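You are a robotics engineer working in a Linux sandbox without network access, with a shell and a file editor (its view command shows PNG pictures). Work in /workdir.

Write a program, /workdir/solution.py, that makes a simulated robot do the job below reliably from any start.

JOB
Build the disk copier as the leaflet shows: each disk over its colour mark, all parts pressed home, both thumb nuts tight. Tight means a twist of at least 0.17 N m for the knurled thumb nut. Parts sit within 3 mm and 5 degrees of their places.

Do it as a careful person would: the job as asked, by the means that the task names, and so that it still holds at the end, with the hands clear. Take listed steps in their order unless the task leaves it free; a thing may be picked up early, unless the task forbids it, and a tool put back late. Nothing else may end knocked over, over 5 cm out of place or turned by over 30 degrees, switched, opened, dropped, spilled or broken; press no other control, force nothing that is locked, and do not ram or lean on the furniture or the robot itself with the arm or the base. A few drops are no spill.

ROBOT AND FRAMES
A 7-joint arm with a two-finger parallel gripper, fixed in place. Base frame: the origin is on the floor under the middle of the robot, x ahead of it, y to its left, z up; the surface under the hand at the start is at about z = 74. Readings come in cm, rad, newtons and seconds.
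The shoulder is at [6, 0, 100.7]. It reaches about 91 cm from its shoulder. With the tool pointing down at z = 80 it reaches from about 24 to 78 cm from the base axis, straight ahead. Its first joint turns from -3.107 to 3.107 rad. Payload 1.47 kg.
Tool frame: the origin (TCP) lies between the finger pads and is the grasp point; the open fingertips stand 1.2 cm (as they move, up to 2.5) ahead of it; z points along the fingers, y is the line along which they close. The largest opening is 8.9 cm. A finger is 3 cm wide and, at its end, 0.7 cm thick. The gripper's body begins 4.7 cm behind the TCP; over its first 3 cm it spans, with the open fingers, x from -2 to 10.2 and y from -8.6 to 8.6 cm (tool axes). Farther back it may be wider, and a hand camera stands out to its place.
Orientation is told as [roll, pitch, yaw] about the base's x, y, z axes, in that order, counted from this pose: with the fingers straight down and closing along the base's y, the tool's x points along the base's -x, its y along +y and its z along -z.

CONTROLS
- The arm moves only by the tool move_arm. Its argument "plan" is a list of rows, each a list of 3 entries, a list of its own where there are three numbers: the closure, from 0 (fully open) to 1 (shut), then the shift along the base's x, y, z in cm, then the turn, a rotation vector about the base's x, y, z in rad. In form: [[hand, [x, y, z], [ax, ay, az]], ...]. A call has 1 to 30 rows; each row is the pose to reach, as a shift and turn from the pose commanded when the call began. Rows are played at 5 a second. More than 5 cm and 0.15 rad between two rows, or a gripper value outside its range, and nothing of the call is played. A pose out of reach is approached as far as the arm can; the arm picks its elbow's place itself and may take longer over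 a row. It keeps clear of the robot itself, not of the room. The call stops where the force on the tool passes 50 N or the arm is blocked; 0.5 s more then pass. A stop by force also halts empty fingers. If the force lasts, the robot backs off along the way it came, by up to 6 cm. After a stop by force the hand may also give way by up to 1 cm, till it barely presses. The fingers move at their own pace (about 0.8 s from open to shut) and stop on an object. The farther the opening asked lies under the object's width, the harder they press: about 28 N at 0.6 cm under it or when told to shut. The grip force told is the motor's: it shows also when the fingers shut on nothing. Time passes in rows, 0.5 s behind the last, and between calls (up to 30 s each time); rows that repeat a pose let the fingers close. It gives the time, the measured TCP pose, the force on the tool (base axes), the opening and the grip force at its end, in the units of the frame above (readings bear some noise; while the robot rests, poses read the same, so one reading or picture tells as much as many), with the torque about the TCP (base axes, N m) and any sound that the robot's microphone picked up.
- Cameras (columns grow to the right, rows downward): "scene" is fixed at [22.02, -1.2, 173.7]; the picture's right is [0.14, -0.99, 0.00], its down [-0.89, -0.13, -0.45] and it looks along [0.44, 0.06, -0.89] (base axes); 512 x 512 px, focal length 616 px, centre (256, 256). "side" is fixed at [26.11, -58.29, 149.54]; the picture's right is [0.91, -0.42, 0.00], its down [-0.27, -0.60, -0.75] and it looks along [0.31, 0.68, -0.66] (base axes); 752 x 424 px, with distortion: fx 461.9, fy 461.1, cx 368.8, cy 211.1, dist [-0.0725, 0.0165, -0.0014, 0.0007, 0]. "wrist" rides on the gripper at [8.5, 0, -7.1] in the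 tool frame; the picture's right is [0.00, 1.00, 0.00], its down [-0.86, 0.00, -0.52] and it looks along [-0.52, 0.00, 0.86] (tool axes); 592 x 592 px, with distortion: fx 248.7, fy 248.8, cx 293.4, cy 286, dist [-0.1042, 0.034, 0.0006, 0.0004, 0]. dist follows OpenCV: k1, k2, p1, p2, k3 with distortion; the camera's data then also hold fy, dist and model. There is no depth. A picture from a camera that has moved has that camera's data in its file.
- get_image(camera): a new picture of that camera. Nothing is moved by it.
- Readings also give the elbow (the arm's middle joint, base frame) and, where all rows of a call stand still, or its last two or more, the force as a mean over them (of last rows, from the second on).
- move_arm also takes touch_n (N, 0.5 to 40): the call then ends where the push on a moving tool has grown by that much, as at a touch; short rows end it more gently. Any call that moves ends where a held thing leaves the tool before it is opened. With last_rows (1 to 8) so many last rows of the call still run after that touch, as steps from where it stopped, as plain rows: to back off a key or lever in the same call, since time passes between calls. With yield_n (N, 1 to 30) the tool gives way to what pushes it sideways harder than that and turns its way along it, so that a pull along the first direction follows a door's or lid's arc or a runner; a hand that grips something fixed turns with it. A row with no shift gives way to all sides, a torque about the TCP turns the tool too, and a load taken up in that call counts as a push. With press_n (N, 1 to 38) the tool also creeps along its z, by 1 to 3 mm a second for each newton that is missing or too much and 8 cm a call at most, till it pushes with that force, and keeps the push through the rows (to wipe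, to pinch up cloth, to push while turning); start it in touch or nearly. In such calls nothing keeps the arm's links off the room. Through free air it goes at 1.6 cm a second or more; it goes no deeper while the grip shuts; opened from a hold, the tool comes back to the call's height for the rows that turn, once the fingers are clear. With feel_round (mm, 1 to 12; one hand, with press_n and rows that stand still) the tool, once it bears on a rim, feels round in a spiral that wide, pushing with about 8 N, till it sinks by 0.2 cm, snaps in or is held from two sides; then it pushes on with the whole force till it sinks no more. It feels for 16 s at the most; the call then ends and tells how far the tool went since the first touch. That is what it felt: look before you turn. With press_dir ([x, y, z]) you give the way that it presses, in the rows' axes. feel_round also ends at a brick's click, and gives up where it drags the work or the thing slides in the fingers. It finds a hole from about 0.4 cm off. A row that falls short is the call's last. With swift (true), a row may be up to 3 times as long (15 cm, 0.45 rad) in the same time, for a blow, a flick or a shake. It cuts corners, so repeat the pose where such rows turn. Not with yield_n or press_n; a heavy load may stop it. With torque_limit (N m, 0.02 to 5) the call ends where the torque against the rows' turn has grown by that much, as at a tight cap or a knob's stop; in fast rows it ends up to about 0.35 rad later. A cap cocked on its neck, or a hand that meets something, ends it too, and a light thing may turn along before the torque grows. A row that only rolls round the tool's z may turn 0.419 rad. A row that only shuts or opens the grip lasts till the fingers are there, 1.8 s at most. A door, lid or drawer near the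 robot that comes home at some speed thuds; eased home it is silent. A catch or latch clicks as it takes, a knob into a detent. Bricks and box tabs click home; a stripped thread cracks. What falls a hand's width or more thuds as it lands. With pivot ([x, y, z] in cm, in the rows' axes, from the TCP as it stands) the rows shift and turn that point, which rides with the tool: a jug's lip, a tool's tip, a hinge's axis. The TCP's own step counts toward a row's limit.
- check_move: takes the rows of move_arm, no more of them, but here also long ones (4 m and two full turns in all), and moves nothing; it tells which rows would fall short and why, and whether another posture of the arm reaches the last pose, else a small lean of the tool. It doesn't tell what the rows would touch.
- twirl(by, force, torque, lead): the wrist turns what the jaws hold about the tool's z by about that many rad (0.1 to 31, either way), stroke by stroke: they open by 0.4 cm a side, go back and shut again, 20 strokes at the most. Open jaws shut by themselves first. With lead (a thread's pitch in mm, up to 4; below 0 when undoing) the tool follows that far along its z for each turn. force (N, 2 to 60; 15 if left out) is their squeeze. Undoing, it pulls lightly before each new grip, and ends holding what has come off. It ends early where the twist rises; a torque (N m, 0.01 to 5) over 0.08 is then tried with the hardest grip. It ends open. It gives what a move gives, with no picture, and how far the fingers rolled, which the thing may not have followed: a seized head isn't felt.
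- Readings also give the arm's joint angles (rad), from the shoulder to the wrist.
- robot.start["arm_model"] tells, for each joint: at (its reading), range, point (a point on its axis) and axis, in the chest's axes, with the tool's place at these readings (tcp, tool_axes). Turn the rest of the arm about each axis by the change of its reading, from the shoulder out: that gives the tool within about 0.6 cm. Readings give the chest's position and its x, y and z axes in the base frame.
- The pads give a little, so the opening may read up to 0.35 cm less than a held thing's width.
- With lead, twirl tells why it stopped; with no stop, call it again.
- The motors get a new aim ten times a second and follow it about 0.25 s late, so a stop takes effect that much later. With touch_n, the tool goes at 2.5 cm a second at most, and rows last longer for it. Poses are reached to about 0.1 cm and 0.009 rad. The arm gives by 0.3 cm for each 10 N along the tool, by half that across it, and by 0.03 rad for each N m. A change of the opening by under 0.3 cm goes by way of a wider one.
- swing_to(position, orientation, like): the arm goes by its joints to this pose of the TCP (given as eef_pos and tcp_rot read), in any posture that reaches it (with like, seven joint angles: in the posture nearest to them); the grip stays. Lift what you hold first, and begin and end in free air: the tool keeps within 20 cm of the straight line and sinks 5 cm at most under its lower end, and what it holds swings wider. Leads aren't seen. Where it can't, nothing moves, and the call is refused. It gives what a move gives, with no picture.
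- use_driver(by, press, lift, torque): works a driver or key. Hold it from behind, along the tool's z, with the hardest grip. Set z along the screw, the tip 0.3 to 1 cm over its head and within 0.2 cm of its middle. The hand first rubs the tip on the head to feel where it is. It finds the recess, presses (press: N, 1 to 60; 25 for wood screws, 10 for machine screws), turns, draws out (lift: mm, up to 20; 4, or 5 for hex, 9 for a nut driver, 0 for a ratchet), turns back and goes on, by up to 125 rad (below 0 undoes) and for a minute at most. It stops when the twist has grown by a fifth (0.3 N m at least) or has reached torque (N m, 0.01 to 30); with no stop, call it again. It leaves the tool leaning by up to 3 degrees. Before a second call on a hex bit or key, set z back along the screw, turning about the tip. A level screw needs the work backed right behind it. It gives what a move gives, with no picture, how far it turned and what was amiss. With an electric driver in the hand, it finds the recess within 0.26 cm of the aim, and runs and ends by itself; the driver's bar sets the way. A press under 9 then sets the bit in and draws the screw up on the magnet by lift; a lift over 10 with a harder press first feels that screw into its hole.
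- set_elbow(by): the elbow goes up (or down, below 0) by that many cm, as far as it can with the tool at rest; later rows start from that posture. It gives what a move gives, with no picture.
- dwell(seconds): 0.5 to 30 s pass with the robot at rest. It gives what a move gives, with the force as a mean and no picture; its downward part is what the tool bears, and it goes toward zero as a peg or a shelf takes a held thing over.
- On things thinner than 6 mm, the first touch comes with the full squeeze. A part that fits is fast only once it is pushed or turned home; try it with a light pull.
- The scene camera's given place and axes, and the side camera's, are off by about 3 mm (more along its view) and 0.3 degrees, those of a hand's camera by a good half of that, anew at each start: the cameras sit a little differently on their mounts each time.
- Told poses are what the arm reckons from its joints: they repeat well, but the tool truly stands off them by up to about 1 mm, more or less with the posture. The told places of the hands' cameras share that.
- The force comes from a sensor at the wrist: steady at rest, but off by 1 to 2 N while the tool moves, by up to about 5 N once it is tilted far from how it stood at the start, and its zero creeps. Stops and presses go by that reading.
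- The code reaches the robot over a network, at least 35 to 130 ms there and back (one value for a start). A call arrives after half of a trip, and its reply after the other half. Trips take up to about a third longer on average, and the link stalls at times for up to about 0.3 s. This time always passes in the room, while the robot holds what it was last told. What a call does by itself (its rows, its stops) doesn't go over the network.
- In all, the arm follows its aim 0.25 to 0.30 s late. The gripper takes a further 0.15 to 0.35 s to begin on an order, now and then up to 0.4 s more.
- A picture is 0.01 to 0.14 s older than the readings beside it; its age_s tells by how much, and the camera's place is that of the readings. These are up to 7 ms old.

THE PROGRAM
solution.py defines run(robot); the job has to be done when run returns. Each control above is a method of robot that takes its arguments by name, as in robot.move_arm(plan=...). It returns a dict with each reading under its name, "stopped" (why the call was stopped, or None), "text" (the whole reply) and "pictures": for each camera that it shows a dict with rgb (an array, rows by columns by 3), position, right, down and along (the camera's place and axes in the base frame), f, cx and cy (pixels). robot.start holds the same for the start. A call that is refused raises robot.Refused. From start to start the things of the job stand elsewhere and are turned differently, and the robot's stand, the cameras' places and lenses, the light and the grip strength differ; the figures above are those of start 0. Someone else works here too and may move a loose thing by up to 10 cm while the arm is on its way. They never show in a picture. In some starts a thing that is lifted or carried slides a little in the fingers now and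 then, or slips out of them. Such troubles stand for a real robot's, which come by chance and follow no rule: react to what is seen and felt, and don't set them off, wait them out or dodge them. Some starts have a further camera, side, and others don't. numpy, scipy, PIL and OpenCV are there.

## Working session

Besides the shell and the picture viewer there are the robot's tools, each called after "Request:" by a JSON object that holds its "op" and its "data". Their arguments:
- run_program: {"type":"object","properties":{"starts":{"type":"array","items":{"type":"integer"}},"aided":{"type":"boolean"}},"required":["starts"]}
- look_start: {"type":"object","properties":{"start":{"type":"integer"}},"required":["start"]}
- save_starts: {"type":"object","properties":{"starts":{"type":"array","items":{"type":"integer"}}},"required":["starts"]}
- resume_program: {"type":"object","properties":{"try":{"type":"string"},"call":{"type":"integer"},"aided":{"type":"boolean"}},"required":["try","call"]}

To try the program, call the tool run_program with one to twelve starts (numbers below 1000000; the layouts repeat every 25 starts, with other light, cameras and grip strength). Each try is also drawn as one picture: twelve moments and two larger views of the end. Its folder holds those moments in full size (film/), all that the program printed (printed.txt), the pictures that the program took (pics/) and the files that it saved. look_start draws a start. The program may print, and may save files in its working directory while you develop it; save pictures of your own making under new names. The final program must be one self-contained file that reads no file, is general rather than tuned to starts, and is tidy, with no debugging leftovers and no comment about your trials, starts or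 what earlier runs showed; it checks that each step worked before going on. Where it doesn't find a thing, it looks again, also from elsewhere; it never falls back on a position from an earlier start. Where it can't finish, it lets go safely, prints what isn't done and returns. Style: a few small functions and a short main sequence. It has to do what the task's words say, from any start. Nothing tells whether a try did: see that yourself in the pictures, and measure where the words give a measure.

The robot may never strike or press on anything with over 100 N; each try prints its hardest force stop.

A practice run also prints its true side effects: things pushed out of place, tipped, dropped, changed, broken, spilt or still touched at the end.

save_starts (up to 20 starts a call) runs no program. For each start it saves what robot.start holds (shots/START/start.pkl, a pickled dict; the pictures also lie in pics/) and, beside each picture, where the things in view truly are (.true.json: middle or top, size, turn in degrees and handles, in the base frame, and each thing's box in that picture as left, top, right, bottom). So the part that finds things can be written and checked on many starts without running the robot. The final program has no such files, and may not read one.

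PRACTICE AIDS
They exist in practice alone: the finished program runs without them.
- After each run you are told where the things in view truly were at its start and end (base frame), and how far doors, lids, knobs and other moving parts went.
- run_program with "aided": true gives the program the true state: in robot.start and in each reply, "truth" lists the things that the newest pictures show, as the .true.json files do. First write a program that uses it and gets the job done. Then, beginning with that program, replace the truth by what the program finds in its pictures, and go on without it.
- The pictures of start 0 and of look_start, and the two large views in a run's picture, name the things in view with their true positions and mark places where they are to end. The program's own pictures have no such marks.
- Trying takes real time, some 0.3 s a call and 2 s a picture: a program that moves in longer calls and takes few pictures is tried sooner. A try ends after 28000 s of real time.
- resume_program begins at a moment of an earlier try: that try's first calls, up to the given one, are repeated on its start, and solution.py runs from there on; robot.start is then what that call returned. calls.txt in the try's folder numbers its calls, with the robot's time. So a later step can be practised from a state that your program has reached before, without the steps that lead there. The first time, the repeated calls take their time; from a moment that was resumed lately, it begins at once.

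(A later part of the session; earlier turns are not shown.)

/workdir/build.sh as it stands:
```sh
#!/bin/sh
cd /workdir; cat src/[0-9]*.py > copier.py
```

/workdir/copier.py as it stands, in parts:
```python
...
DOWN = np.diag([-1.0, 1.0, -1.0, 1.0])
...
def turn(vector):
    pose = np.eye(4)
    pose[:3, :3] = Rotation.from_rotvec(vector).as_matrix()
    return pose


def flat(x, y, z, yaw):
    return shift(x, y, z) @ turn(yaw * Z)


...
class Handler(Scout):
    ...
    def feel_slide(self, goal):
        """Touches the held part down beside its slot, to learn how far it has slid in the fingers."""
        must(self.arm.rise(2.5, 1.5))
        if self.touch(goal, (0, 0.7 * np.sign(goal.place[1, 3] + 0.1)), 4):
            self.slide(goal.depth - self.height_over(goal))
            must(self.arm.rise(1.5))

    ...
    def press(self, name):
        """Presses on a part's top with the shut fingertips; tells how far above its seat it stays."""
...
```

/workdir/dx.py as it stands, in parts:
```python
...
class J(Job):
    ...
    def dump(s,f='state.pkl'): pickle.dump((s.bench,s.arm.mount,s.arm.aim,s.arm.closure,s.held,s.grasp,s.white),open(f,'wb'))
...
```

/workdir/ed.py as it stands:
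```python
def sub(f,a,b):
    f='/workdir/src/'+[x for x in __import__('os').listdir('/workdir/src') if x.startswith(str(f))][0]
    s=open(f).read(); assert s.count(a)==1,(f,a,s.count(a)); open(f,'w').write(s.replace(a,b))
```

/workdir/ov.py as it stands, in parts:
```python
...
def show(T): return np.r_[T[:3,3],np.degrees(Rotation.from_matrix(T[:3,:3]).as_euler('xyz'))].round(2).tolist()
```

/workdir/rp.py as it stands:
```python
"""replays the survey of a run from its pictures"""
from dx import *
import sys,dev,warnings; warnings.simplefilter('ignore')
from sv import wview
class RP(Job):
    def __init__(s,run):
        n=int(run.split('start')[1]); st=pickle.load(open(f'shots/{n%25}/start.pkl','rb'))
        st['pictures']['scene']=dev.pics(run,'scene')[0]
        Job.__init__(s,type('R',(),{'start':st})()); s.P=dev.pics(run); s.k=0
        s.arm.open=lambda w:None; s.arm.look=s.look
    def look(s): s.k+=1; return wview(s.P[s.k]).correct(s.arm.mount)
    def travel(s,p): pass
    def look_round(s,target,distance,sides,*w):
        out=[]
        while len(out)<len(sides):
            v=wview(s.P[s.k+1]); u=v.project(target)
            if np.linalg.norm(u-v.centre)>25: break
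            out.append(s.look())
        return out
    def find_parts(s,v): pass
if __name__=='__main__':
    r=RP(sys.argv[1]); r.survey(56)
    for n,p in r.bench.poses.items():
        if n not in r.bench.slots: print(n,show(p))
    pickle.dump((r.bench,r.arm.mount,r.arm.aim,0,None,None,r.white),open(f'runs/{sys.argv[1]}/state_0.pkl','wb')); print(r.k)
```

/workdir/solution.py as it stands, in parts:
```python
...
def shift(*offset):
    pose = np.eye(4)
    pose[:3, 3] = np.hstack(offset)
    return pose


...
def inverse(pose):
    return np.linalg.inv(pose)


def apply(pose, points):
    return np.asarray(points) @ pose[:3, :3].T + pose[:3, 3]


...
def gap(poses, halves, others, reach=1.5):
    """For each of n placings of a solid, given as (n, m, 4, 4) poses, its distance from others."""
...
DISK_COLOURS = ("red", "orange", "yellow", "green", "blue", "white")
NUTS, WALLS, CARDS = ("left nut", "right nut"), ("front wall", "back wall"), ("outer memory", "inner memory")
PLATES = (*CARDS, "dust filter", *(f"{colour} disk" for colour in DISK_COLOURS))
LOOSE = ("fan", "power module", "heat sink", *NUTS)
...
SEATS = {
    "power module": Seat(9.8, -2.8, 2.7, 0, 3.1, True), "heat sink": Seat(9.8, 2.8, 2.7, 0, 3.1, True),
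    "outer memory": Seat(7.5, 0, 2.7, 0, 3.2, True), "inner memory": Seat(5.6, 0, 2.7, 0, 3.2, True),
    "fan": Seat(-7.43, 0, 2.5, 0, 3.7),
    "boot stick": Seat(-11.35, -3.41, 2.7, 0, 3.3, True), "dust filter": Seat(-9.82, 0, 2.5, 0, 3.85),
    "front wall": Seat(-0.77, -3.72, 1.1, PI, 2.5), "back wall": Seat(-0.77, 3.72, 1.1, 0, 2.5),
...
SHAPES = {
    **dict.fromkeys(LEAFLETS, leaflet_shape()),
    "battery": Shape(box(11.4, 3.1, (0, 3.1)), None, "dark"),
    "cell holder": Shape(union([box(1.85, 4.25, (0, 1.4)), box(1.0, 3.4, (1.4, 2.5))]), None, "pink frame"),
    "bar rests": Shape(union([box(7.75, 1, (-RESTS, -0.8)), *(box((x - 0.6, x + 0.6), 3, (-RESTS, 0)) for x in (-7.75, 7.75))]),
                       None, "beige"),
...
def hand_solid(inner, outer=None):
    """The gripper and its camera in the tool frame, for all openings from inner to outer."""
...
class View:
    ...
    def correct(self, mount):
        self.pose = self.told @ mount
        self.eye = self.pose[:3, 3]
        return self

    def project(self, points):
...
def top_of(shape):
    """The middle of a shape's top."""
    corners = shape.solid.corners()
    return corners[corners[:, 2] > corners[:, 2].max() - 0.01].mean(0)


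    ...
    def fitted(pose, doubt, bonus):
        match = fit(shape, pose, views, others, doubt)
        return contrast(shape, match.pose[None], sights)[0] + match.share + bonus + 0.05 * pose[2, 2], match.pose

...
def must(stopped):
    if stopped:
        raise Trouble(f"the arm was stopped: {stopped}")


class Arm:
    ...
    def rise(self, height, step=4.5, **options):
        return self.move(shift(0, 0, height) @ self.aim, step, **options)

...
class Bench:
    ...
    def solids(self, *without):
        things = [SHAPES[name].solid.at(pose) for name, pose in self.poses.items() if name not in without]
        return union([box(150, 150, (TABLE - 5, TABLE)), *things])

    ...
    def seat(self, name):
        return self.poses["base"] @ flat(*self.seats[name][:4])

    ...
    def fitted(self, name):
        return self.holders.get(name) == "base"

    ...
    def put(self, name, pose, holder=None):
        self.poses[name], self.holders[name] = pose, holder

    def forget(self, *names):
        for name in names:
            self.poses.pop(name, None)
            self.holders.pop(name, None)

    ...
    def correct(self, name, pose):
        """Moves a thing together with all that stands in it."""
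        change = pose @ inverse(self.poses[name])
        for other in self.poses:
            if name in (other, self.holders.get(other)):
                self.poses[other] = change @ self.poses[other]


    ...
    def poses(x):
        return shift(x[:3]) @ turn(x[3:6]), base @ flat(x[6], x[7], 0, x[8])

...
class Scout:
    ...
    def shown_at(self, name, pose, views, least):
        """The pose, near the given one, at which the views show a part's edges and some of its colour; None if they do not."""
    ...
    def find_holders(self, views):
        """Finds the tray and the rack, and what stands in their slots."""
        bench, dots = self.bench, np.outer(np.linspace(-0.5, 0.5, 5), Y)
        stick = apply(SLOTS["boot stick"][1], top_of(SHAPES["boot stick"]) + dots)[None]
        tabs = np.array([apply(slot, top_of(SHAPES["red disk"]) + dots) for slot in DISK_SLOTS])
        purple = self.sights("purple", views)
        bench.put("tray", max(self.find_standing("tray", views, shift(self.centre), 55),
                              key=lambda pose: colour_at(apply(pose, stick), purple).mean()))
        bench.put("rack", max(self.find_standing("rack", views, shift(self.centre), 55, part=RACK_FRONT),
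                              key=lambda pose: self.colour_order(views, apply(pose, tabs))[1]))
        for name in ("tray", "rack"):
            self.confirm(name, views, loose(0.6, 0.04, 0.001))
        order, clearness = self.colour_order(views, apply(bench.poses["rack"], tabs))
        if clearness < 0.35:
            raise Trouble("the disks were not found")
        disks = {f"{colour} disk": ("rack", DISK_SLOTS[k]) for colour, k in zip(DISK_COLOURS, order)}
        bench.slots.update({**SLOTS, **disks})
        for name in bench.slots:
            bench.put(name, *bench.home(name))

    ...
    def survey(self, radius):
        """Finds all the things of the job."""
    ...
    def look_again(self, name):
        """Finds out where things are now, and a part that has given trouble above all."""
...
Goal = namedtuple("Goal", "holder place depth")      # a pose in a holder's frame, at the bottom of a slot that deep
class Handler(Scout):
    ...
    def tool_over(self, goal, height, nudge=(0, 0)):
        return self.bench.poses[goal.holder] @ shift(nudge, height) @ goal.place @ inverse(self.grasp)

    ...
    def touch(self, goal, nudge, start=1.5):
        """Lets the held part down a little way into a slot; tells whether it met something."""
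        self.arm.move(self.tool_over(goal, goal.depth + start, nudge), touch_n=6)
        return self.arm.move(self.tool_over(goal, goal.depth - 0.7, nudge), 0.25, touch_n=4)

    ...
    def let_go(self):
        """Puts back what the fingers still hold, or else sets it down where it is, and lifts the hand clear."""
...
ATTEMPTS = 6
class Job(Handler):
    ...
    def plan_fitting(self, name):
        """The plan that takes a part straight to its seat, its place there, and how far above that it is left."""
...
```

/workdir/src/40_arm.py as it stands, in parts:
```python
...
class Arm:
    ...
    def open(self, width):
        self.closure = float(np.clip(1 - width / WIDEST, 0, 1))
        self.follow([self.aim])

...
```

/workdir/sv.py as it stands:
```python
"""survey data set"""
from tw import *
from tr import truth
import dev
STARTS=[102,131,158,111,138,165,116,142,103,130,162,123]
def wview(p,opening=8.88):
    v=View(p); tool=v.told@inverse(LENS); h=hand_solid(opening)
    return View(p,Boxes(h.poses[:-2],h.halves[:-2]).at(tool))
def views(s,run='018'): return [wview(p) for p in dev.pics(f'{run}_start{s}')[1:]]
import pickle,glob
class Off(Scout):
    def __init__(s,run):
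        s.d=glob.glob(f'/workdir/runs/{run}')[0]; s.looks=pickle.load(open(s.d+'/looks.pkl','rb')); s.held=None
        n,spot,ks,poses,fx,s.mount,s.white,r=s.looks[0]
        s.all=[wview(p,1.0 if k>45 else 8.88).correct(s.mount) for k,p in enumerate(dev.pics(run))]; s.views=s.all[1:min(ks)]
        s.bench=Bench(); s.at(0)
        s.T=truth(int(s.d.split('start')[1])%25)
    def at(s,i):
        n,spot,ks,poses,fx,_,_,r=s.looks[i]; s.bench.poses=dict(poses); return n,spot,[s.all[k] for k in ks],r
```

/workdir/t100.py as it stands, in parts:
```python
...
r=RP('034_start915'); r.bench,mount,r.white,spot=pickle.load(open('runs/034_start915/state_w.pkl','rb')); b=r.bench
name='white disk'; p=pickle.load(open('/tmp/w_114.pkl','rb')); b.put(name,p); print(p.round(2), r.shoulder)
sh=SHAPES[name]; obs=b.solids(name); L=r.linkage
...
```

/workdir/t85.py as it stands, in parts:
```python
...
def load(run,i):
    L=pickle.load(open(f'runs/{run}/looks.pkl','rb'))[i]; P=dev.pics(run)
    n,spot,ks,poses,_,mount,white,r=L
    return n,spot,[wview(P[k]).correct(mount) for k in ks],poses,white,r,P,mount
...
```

View /workdir/o.png

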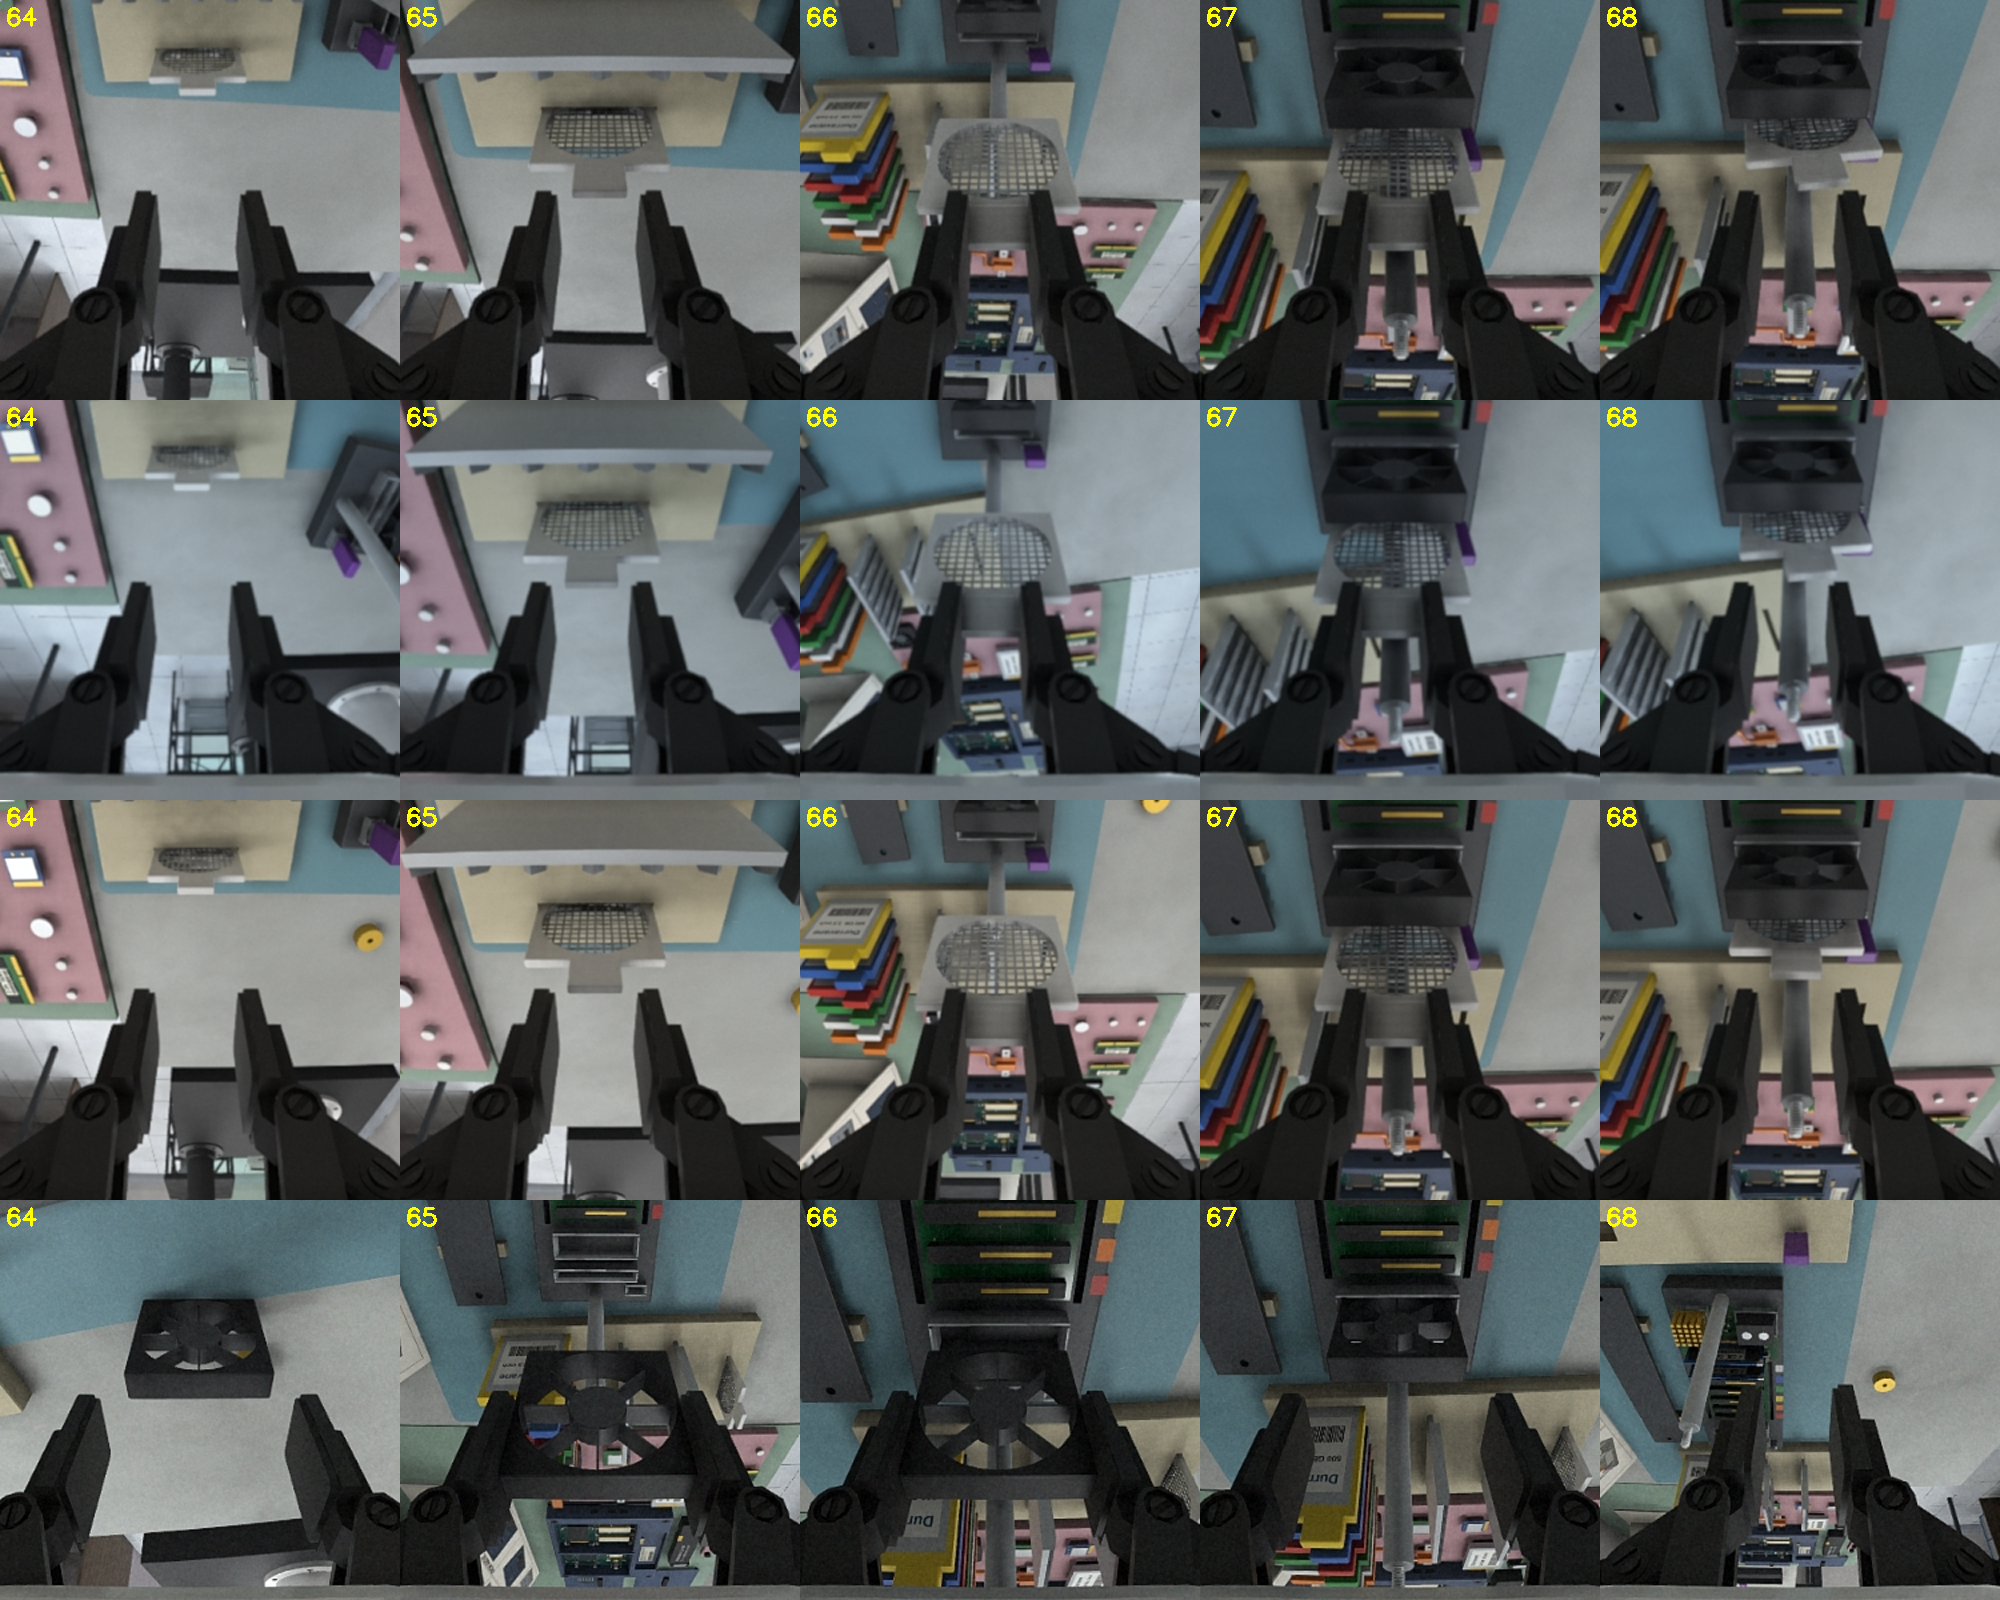

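```bash
cd /workdir; cat > t104.py <<'E'
from rp import *
import glob
for d in sorted(glob.glob('runs/03[1245]_start*')):
    run=d[5:]; C=[l.split() for l in open(d+'/calls.txt')]; I=[i for i,c in enumerate(C) if c[-1]=='get_image']
    fs=sorted(glob.glob(f'{d}/pics/*_wrist.json'),key=lambda f:int(f.split('/')[-1].split('_')[0]))
    import json
    z=[json.load(open(f))['position'][2] for f in fs]
    ks=[k for k in range(55,min(len(z)-2,110)) if 104.5<z[k]<107.5 and 92.5<z[k+1]<95.5 and 93.5<z[k+2]<97]
    if not ks: print(run,'?'); continue
    k=ks[0]; a,b=I[k],I[k+1]
    print(run,k,b-a,[round(float(C[i][1])-float(C[i-1][1]),1) for i in range(a+1,b+1)])
E
timeout 60 python t104.py; grep -n -A32 "^def hand_solid" src/*.py | cut -c1-190; sed -n 65,175p src/40_arm.py
```

```text
031_start701 74 6 [1.7, 2.8, 1.9, 1.5, 1.6, 0.1]
031_start703 74 6 [1.8, 2.8, 2.0, 1.6, 1.7, 0.1]
031_start708 95 6 [1.7, 2.8, 2.3, 1.4, 1.8, 0.1]
031_start711 ?
031_start713 66 6 [1.7, 2.8, 2.2, 1.4, 1.6, 0.0]
031_start716 94 6 [1.6, 2.8, 2.1, 1.6, 1.6, 0.0]
031_start719 90 6 [1.7, 2.8, 1.9, 1.4, 1.6, 0.1]
031_start722 76 6 [1.7, 2.8, 2.4, 1.6, 1.9, 0.1]
032_start800 106 13 [1.6, 2.5, 1.3, 1.4, 1.3, 4.1, 1.2, 1.3, 2.8, 2.3, 1.6, 1.6, 0.0]
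032_start802 84 13 [1.7, 2.4, 1.5, 1.4, 1.3, 4.4, 1.2, 1.3, 2.8, 2.5, 1.7, 1.8, 0.1]
032_start804 66 13 [1.7, 2.4, 1.5, 1.5, 1.3, 1.2, 1.3, 1.4, 2.9, 2.9, 1.8, 1.3, 0.1]
032_start807 66 6 [1.7, 2.9, 2.4, 1.7, 1.7, 0.1]
032_start810 74 6 [1.6, 2.8, 1.9, 1.5, 1.6, 0.1]
032_start812 94 6 [1.7, 2.8, 2.0, 1.6, 1.7, 0.0]
032_start814 94 6 [1.7, 2.9, 2.3, 1.6, 1.7, 0.1]
032_start818 ?
034_start905 88 6 [1.5, 2.8, 1.9, 1.6, 1.6, 0.1]
034_start906 82 6 [1.5, 2.8, 2.3, 1.7, 1.6, 0.1]
034_start909 76 6 [1.6, 2.7, 2.3, 1.5, 1.6, 0.0]
034_start915 80 6 [1.4, 2.8, 2.3, 1.4, 1.8, 0.0]
034_start917 62 6 [1.6, 2.9, 2.2, 2.0, 1.4, 0.1]
034_start920 ?
034_start921 85 6 [1.5, 2.9, 2.3, 1.4, 1.7, 0.1]
034_start923 94 6 [1.4, 2.9, 1.9, 1.9, 1.6, 0.1]
035_start1000 74 6 [1.5, 2.8, 2.3, 1.7, 1.6, 0.1]
035_start1002 108 6 [1.5, 2.8, 2.4, 1.6, 1.9, 0.1]
035_start1004 66 13 [1.6, 2.4, 1.4, 1.3, 1.3, 1.3, 1.2, 1.3, 2.7, 2.8, 1.4, 1.1, 0.1]
035_start1007 66 6 [1.5, 2.8, 2.0, 1.6, 1.6, 0.0]
035_start1010 74 6 [1.5, 2.8, 2.2, 1.6, 1.6, 0.0]
035_start1012 66 13 [1.7, 2.5, 1.5, 1.5, 1.4, 1.6, 1.3, 1.4, 2.9, 3.0, 1.9, 1.3, 0.2]
035_start1014 66 6 [1.6, 2.8, 2.4, 1.6, 1.6, 0.2]
035_start1024 76 6 [1.5, 2.8, 2.1, 1.7, 1.8, 0.1]
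src/20_parts.py:183:def hand_solid(inner, outer=None):
src/20_parts.py-184-    """The gripper and its camera in the tool frame, for all openings from inner to outer."""
src/20_parts.py-185-    outer = inner if outer is None else outer
src/20_parts.py-186-    tip, a, b = max(fingertip(inner), fingertip(outer)), inner / 2, outer / 2
src/20_parts.py-187-    finger = union([box(1.5, (a, b + 0.7), (tip - 4.7, tip)), box(0.85, (a, b + 1.4), (tip - 4.7, tip - 1.0)),
src/20_parts.py-188-                    box(1.4, (a, b + 1.7), (-5, tip - 3.9)), box(1.4, (a, b + 3.3), (-6, tip - 5.0)),
src/20_parts.py-189-                    box(1.4, (a, 5.1 + 0.41 * outer), (-9, tip - 6.0))])
src/20_parts.py-190-    body = [box((-2.1, 3.0), 5.2, (-7.7, -4.7)), box((-2.6, 3.2), 5.2, (-10, -7.7)), box((-3.1, 3.5), 5.0, (-12.5, -10)),
src/20_parts.py-191-            box(3.75, 4.7, (-29, -12.5)), box((-5.7, -3), 1.55, (-11.4, -8.15)),
src/20_parts.py-192-            box((7.0, 10.8), 1.5, (-10.4, -6.4)), box((3, 8), 0.6, (-12.8, -9))]
src/20_parts.py-193-    return union([finger, finger.at(turn(PI * Z)), *body])
src/20_parts.py-194-
src/20_parts.py-195-
def must(stopped):
    if stopped:
        raise Trouble(f"the arm was stopped: {stopped}")


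class Arm:
    """The robot's controls, in terms of tool poses; aim is the pose last commanded."""

    def __init__(self, robot):
        self.robot, self.linkage = robot, Linkage(robot.start)
        self.closure, self.mount, self.snaps, self.pops = 0.0, np.eye(4), 0, 0
        self.read(robot.start)
        self.aim, self.sure = self.pose, False

    def call(self, control, **arguments):
        try:
            return getattr(self.robot, control)(**arguments)
        except self.robot.Refused as refusal:
            raise Trouble(f"the robot refused: {refusal}") from refusal

    def read(self, reply):
        self.reply, self.joints, self.opening = reply, np.array(reply["joint angles"]), reply["opening"]
        self.pose = shift(reply["eef_pos"]) @ turn(Rotation.from_euler("xyz", reply["tcp_rot"]).as_rotvec()) @ DOWN
        sounds = " ".join(row for row in reply["text"].splitlines() if row.startswith("heard"))
        self.snaps += "snap" in sounds
        self.pops += "pop" in sounds
        return reply["stopped"] or (OUT_OF_REACH if OUT_OF_REACH in reply["text"] else None)

    def follow(self, poses, **options):
        """Goes through the poses and comes to rest; tells why it stopped, if it did."""
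        poses = [*poses, poses[-1], poses[-1]]
        for first in range(0, len(poses), 30):
            rows = poses[first:first + 30]
            plan = [[self.closure, *step_between(self.aim, row).reshape(2, 3).tolist()] for row in rows]
            stopped = self.read(self.call("move_arm", plan=plan, **options))
            if stopped:
                way = unit(step_between(self.aim, rows[-1]))
                reached = twist(self.aim[:3, 3], way * (way @ step_between(self.aim, self.pose))) @ self.aim
                self.aim, self.sure = reached if "pose now lies on" in stopped else self.pose, False
                if "left the tool" in stopped:
                    raise Trouble("it slipped out of the fingers")
                return stopped
            self.aim = rows[-1]
        return None

    def move(self, pose, step=4.5, **options):
        return self.follow(line(self.aim, pose, step), **options)

    def rise(self, height, step=4.5, **options):
        return self.move(shift(0, 0, height) @ self.aim, step, **options)

    def twirl(self, angle, **options):
        stopped = self.read(self.call("twirl", by=angle, **options))
        self.aim, self.sure, self.closure = self.pose, False, 1 - self.opening / WIDEST
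        return stopped

    def open(self, width):
        self.closure = float(np.clip(1 - width / WIDEST, 0, 1))
        self.follow([self.aim])

    def settle(self):
        """In free air: takes up the exact aim and the planned posture, by steps so small that the tool stays put."""
        planned = self.linkage.solve(self.aim[None])[0][0]
        angles = Rotation.from_matrix((self.aim @ DOWN)[:3, :3]).as_euler("xyz")
        for _ in range(4):
            off = abs(planned - self.joints).max()
            if self.sure and off < 0.15:
                return
            like = self.joints + (planned - self.joints) * 0.3 / max(off, 0.3)
            try:
                reply = self.robot.swing_to(position=self.aim[:3, 3].tolist(), orientation=angles.tolist(), like=like.tolist())
            except self.robot.Refused:
                return
            if self.read(reply):
                self.aim, self.sure = self.pose, False
                must(reply["stopped"])
            self.sure = True

    def look(self):
        """A picture of the hand's camera."""
        hand = hand_solid(self.opening)
        picture = self.call("get_image", camera="wrist")["pictures"]["wrist"]
        return View(picture, Boxes(hand.poses[:-2], hand.halves[:-2]).at(self.pose)).correct(self.mount)
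```

```bash
cd /workdir; cp -r src src_old_1600; python - <<'E'
from ed import sub
sub(60,'''        """Touches the held part down beside its slot, to learn how far it has slid in the fingers."""
        must(self.arm.rise(2.5, 1.5))
        if self.touch(goal, (0, 0.7 * np.sign(goal.place[1, 3] + 0.1)), 4):
''','''        """Touches the held part down beside its slot, if the hand has room there, to learn how far it has slid in the fingers."""
        hand, aside = hand_solid(self.width), (0, 0.7 * np.sign(goal.place[1, 3] + 0.1))
        tools = np.array([self.tool_over(goal, goal.depth + height, aside) for height in range(5)])
        if gap(tools[:, None] @ hand.poses, hand.halves, self.bench.solids(self.held)).min() < 0.2:
            return
        must(self.arm.rise(2.5, 1.5))
        if self.touch(goal, aside, 4):
''')
sub(60,'''        heard, short = self.arm.snaps, False
        for attempt in range(ATTEMPTS):
            try:
                if attempt:
                    self.let_go()
                    self.look_again(name)
                if not self.bench.fitted(name) or name == self.jammed:
''','''        heard = self.arm.snaps
        for attempt in range(ATTEMPTS):
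            try:
                if attempt:
                    self.let_go()
                    self.look_again(name)
                short = True      # a part that is found in its seat is pressed
                if not self.bench.fitted(name) or self.bench.crooked(name) or name == self.jammed:
''')
sub(50,'''    def astray(self, name):
''','''    def crooked(self, name):
        """Whether a part on the base leans out of its seat; a nut cannot."""
        return name not in NUTS and np.linalg.norm(apply(self.poses[name] - self.seat(name), top_of(SHAPES[name]))[:2]) > 0.6 \\
            and self.poses[name][2, 2] < np.cos(0.08)

    def astray(self, name):
''')
sub(35,"light = np.log(level - 0.035)","light = np.log(np.maximum(level - 0.035, 0.05))")
E
./build.sh; cat > t105.py <<'E'
from rp import *
import time,json,glob
run=sys.argv[1]; r=RP(run); r.survey(56); b=r.bench; r.missed=[]
pickle.dump((b,r.arm.mount,r.white),open(f'/tmp/{run}.pkl','wb'))
import copy; keep=copy.deepcopy(b)
for n in SEATS:
    if n in ('dust filter','front wall','back wall','red disk','white disk','top bar'):
        plan,place,early=r.plan_fitting(n); seat=b.seats[n]
        if plan.cost<np.inf:
            goal=Goal('base',shift(0,0,early)@place,seat.mouth-seat.z-early); r.grasp=inverse(plan.tool)
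            hand=hand_solid(plan.width); aside=(0,0.7*np.sign(goal.place[1,3]+0.1))
            tools=np.array([r.tool_over(goal,goal.depth+h,aside) for h in range(5)])
            print(n,round(plan.cost,1),show(plan.tool),gap(tools[:,None]@hand.poses,hand.halves,b.solids(n)).round(2),flush=True)
    b.put(n,b.seat(n),'base')
r.bench=b=keep; name='dust filter'
for n in SEATS:
    if n==name: break
    b.put(n,b.seat(n),'base')
b.forget(name); seat=b.seat(name); target=apply(seat,top_of(SHAPES[name]))
ks=[k for k in range(69,len(r.P)) if np.linalg.norm(wview(r.P[k]).project(target)-wview(r.P[k]).centre)<8]
groups=np.split(ks,np.flatnonzero(np.diff(ks)>1)+1)
for g in [g for g in groups if len(g)>1]:
    V=[wview(r.P[k]).correct(r.arm.mount) for k in g]; b.forget(name)
    p=r.shown_at(name,seat,V,0.54)
    if p is None: print(g,None); continue
    b.put(name,p,'base'); plan=r.plan_fitting(name)[0]
    print(g,show(inverse(seat)@p),apply(p,[0,0,3.89]).round(2),b.crooked(name),round(plan.cost,1),show(plan.tool) if plan.cost<np.inf else '',flush=True)
E
(timeout 170 python t105.py 035_start1004 > a.out 2>&1 &); timeout 170 python t105.py 035_start1012; sleep 3; cat a.out; for d in 021_start305 022_start306 029_start605 030_start605 031_start701; do stat -c '%n %y' runs/$d/film.png runs/$d/solution.py; done
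```

```text
dust filter 3.9 [-0.0, 0.0, 8.87, 180.0, 7.5, 0.0] [-0.08 -0.08 -0.08 -0.08 -0.08]
front wall 2.6 [-0.0, -0.2, 6.11, 180.0, 0.0, 0.0] [1.5 1.5 1.5 1.5 1.5]
back wall 3.0 [-0.0, -0.2, 8.71, 180.0, 0.0, 0.0] [1.5 1.5 1.5 1.5 1.5]
red disk 2.1 [-0.0, 0.0, 9.7, 180.0, 0.0, 180.0] [1.5 1.5 1.5 1.5 1.5]
white disk 2.5 [1.06, 0.0, 9.22, 180.0, -7.5, 180.0] [1.5 1.5 1.5 1.5 1.5]
top bar 4.4 [-0.0, 0.0, 2.16, 180.0, 0.0, 0.0] [1.11 1.5  1.5  1.5  1.5 ]
dust filter 3.9 [-0.0, 0.0, 8.87, 180.0, 7.5, 0.0] [-0.08 -0.08 -0.08 -0.08 -0.08]
front wall 2.6 [-0.0, -0.2, 6.11, 180.0, 0.0, 180.0] [1.5 1.5 1.5 1.5 1.5]
back wall 3.0 [-0.0, -0.2, 8.71, 180.0, 0.0, 180.0] [1.5 1.5 1.5 1.5 1.5]
red disk 2.1 [-0.0, 0.0, 9.7, 180.0, 0.0, 0.0] [1.5 1.5 1.5 1.5 1.5]
white disk 2.1 [0.8, 0.0, 9.3, 180.0, 0.0, 0.0] [1.5 1.5 1.5 1.5 1.5]
top bar 7.3 [1.38, 0.0, 2.35, 180.0, -15.0, 180.0] [1.  1.5 1.5 1.5 1.5]
Traceback (most recent call last):
  File "/workdir/t105.py", line 27, in <module>
    print(g,show(inverse(seat)@p),apply(p,[0,0,3.89]).round(2),b.crooked(name),round(plan.cost,1),show(plan.tool) if plan.cost<np.inf else '',flush=True)
                                                               ^^^^^^^^^
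AttributeError: 'Bench' object has no attribute 'crooked'
runs/021_start305/film.png 1970-01-01 00:00:00.000000000 +0000
runs/021_start305/solution.py 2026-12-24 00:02:47.755208879 +0000
runs/022_start306/film.png 1970-01-01 00:00:00.000000000 +0000
runs/022_start306/solution.py 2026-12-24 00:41:45.770286958 +0000
runs/029_start605/film.png 1970-01-01 00:00:00.000000000 +0000
runs/029_start605/solution.py 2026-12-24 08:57:58.753560423 +0000
runs/030_start605/film.png 1970-01-01 00:00:00.000000000 +0000
runs/030_start605/solution.py 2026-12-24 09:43:21.246269045 +0000
runs/031_start701/film.png 1970-01-01 00:00:00.000000000 +0000
runs/031_start701/solution.py 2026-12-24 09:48:32.852280252 +0000
Traceback (most recent call last):
  File "<stdin>", line 13, in <module>
  File "/workdir/ed.py", line 3, in sub
    s=open(f).read(); assert s.count(a)==1,(f,a,s.count(a)); open(f,'w').write(s.replace(a,b))
                             ^^^^^^^^^^^^^
AssertionError: ('/workdir/src/60_job.py', '        heard, short = self.arm.snaps, False\n        for attempt in range(ATTEMPTS):\n            try:\n                if attempt:\n                    self.let_go()\n                    self.look_again(name)\n                if not self.bench.fitted(name) or name == self.jammed:\n', 0)
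Traceback (most recent call last):
  File "/workdir/t105.py", line 27, in <module>
    print(g,show(inverse(seat)@p),apply(p,[0,0,3.89]).round(2),b.crooked(name),round(plan.cost,1),show(plan.tool) if plan.cost<np.inf else '',flush=True)
                                                               ^^^^^^^^^
AttributeError: 'Bench' object has no attribute 'crooked'
```

```bash
cd /workdir; python - <<'E'
from ed import sub
sub(70,'''        heard, short = self.arm.snaps, False
''','''        heard = self.arm.snaps
''')
sub(70,'''                if not self.bench.fitted(name) or name == self.jammed:
''','''                short = True      # a part that is found in its seat is pressed
                if not self.bench.fitted(name) or self.bench.crooked(name) or name == self.jammed:
''')
sub(50,'''    def astray(self, name):
''','''    def crooked(self, name):
        """Whether a tall part on the base leans out of its seat."""
        top = top_of(SHAPES[name])
        return top[2] > 4 and np.linalg.norm(apply(self.poses[name] - self.seat(name), top)[:2]) > 0.6

    def astray(self, name):
''')
sub(35,"light = np.log(level - 0.035)","light = np.log(np.maximum(level - 0.035, 0.05))")
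E
./build.sh; diff solution.py copier.py; cat > t106.py <<'E'
from rp import *
run=sys.argv[1]; r=RP(run); r.bench,r.arm.mount,r.white=pickle.load(open(f'/tmp/{run}.pkl','rb')); b=r.bench; r.missed=[]
name='dust filter'
if run[-1]=='4': print({n:top_of(SHAPES[n]).round(1).tolist() for n in SEATS})
for n in SEATS:
    if n==name: break
    b.put(n,b.seat(n),'base')
b.forget(name); seat=b.seat(name); target=apply(seat,top_of(SHAPES[name]))
ks=[k for k in range(69,len(r.P)) if np.linalg.norm(wview(r.P[k]).project(target)-wview(r.P[k]).centre)<8]
groups=np.split(ks,np.flatnonzero(np.diff(ks)>1)+1)
for g in [g for g in groups if len(g)>1]:
    V=[wview(r.P[k]).correct(r.arm.mount) for k in g]; b.forget(name)
    p=r.shown_at(name,seat,V,0.54)
    if p is None: print(g,None); continue
    b.put(name,p,'base'); plan=r.plan_fitting(name)[0]
    print(g,show(inverse(seat)@p),apply(p,[0,0,3.89]).round(2),b.crooked(name),round(plan.cost,1),show(plan.tool) if plan.cost<np.inf else '',flush=True)
E
(timeout 100 python t106.py 035_start1004 > a.out 2>&1 &); timeout 100 python t106.py 035_start1012; sleep 2; cat a.out
```

```text
573c573
<     light = np.log(level - 0.035)
---
>     light = np.log(np.maximum(level - 0.035, 0.05))
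899a900,904
>     def crooked(self, name):
>         """Whether a tall part on the base leans out of its seat."""
>         top = top_of(SHAPES[name])
>         return top[2] > 4 and np.linalg.norm(apply(self.poses[name] - self.seat(name), top)[:2]) > 0.6
> 
1614c1619,1623
<         """Touches the held part down beside its slot, to learn how far it has slid in the fingers."""
---
>         """Touches the held part down beside its slot, if the hand has room there, to learn how far it has slid in the fingers."""
>         hand, aside = hand_solid(self.width), (0, 0.7 * np.sign(goal.place[1, 3] + 0.1))
>         tools = np.array([self.tool_over(goal, goal.depth + height, aside) for height in range(5)])
>         if gap(tools[:, None] @ hand.poses, hand.halves, self.bench.solids(self.held)).min() < 0.2:
>             return
1616c1625
<         if self.touch(goal, (0, 0.7 * np.sign(goal.place[1, 3] + 0.1)), 4):
---
>         if self.touch(goal, aside, 4):
1841c1850
<         heard, short = self.arm.snaps, False
---
>         heard = self.arm.snaps
1847c1856,1857
<                 if not self.bench.fitted(name) or name == self.jammed:
---
>                 short = True      # a part that is found in its seat is pressed
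>                 if not self.bench.fitted(name) or self.bench.crooked(name) or name == self.jammed:
[75 76 77 78] [0.04, 0.09, 0.52, 6.22, -0.29, 0.14] [44.12 13.35 80.89] True 4.6 [0.5, 0.0, 8.83, 180.0, 0.0, 0.0]
[94 95 96 97] [0.05, 0.08, 0.55, 6.17, -0.27, -0.03] [44.12 13.35 80.92] True 4.6 [0.5, 0.0, 8.83, 180.0, 0.0, 0.0]
[113 114 115 116] [0.02, 0.09, 0.55, 6.14, -0.19, -0.0] [44.14 13.36 80.92] True 4.6 [0.5, 0.0, 8.83, 180.0, 0.0, 0.0]
[132 133 134 135] [0.06, 0.1, 0.57, 6.1, -0.29, 0.02] [44.14 13.33 80.93] True 4.6 [0.5, 0.0, 8.83, 180.0, 0.0, 0.0]
[151 152 153 154] [0.04, 0.11, 0.55, 6.29, -0.21, 0.02] [44.14 13.34 80.91] True 4.6 [0.5, 0.0, 8.83, 180.0, 0.0, 0.0]
{'power module': [0.0, 0.0, 1.8], 'heat sink': [0.0, 0.0, 2.0], 'outer memory': [0.0, 0.0, 3.0], 'inner memory': [0.0, 0.0, 3.0], 'fan': [0.0, 0.0, 6.0], 'boot stick': [0.0, 0.0, 4.5], 'dust filter': [0.0, 0.0, 7.8], 'front wall': [0.0, 0.0, 8.8], 'back wall': [0.0, 0.0, 8.8], 'red disk': [0.0, -1.7, 11.5], 'orange disk': [0.0, -1.7, 11.5], 'yellow disk': [0.0, -1.7, 11.5], 'green disk': [0.0, -1.7, 11.5], 'blue disk': [0.0, -1.7, 11.5], 'white disk': [0.0, -1.7, 11.5], 'top bar': [0.0, 0.0, 0.6], 'left nut': [-0.0, -0.0, 1.2], 'right nut': [-0.0, -0.0, 1.2]}
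[79 80 81 82] [0.03, 0.08, 0.58, 7.59, 0.12, 0.06] [57.54  3.84 80.93] True 4.8 [0.5, 0.0, 8.83, 180.0, 0.0, 0.0]
[102 103 104 105] [0.07, 0.05, 0.59, 7.5, 0.08, 0.46] [57.51  3.8  80.95] True 4.7 [0.5, 0.0, 8.83, 180.0, 0.0, 0.0]
[125 126 127 128] None
[163 164 165 166] [0.03, 0.1, 0.58, 7.94, -0.01, 0.34] [57.54  3.84 80.93] True 4.8 [0.5, 0.0, 8.83, 180.0, 0.0, 0.0]
[186 187 188 189] [0.02, 0.08, 0.54, 7.58, 0.07, 0.11] [57.54  3.85 80.89] True 4.8 [0.5, 0.0, 8.83, 180.0, 0.0, 0.0]
```

```bash
cd /workdir; python - <<'E'
from ed import sub
sub(50,"top)[:2]) > 0.6","top)[:2]) > 0.45")
E
./build.sh; cat > t107.py <<'E'
from rp import *
run='035_start1012'; r=RP(run); r.bench,r.arm.mount,r.white=pickle.load(open(f'/tmp/{run}.pkl','rb')); b=r.bench; r.missed=[]
class Stop(Exception): pass
def travel(p): raise Stop
r.travel=travel
for n in SEATS:
    b.put(n,b.seat(n)@SHAPES[n].alike[-1],'base')
    if n in ('fan','dust filter','front wall','back wall','top bar','red disk'):
        try: r.press(n)
        except Stop: print(n,'can be pressed; crooked:',b.crooked(n))
        except Trouble as t: print(t)
# feel_slide with a stand-in arm
r.held='dust filter'; r.width=2.05; r.grasp=inverse(shift(0,0,8.87)@turn(0.13*Y)@DOWN); r.arm.rise=lambda *a,**k: print('rise',a); r.touch=lambda *a: print('touch',a[1:])
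s=b.seats['dust filter']; r.feel_slide(Goal('base',flat(*s[:4]),1.35)); print('--')
r.held='red disk'; r.width=6.9; r.grasp=inverse(shift(0,0,9.7)@DOWN); s=b.seats['red disk']; b.forget('top bar'); r.feel_slide(Goal('base',flat(*s[:4]),6.78))
E
timeout 60 python t107.py && cp copier.py solution.py && cp solution.py solution_036.py && python -m pyflakes solution.py 2>&1 | head -5; python -c "import solution; print('ok')"; sed -n 1846,1866p solution.py
```

```text
fan can be pressed; crooked: False
dust filter can be pressed; crooked: False
front wall can be pressed; crooked: False
back wall can be pressed; crooked: False
red disk can be pressed; crooked: False
top bar can be pressed; crooked: False
--
rise (2.5, 1.5)
touch ((0, np.float64(0.7)), 4)
python3.13: No module named pyflakes
ok
                raise Trouble(f"the {name} does not go home")

    def install(self, name):
        """Fits a part; after trouble it lets go, looks where things are and tries again."""
        heard = self.arm.snaps
        for attempt in range(ATTEMPTS):
            try:
                if attempt:
                    self.let_go()
                    self.look_again(name)
                short = True      # a part that is found in its seat is pressed
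                if not self.bench.fitted(name) or self.bench.crooked(name) or name == self.jammed:
                    self.jammed = None
                    short = self.bring(name)
                self.secure(name, heard, short)
                return self.undone.remove(name)
            except Trouble as trouble:
                print(f"Trouble with the {name}: {trouble}.")
        raise Trouble(f"the {name} could not be fitted")

    def find_popped(self):
```

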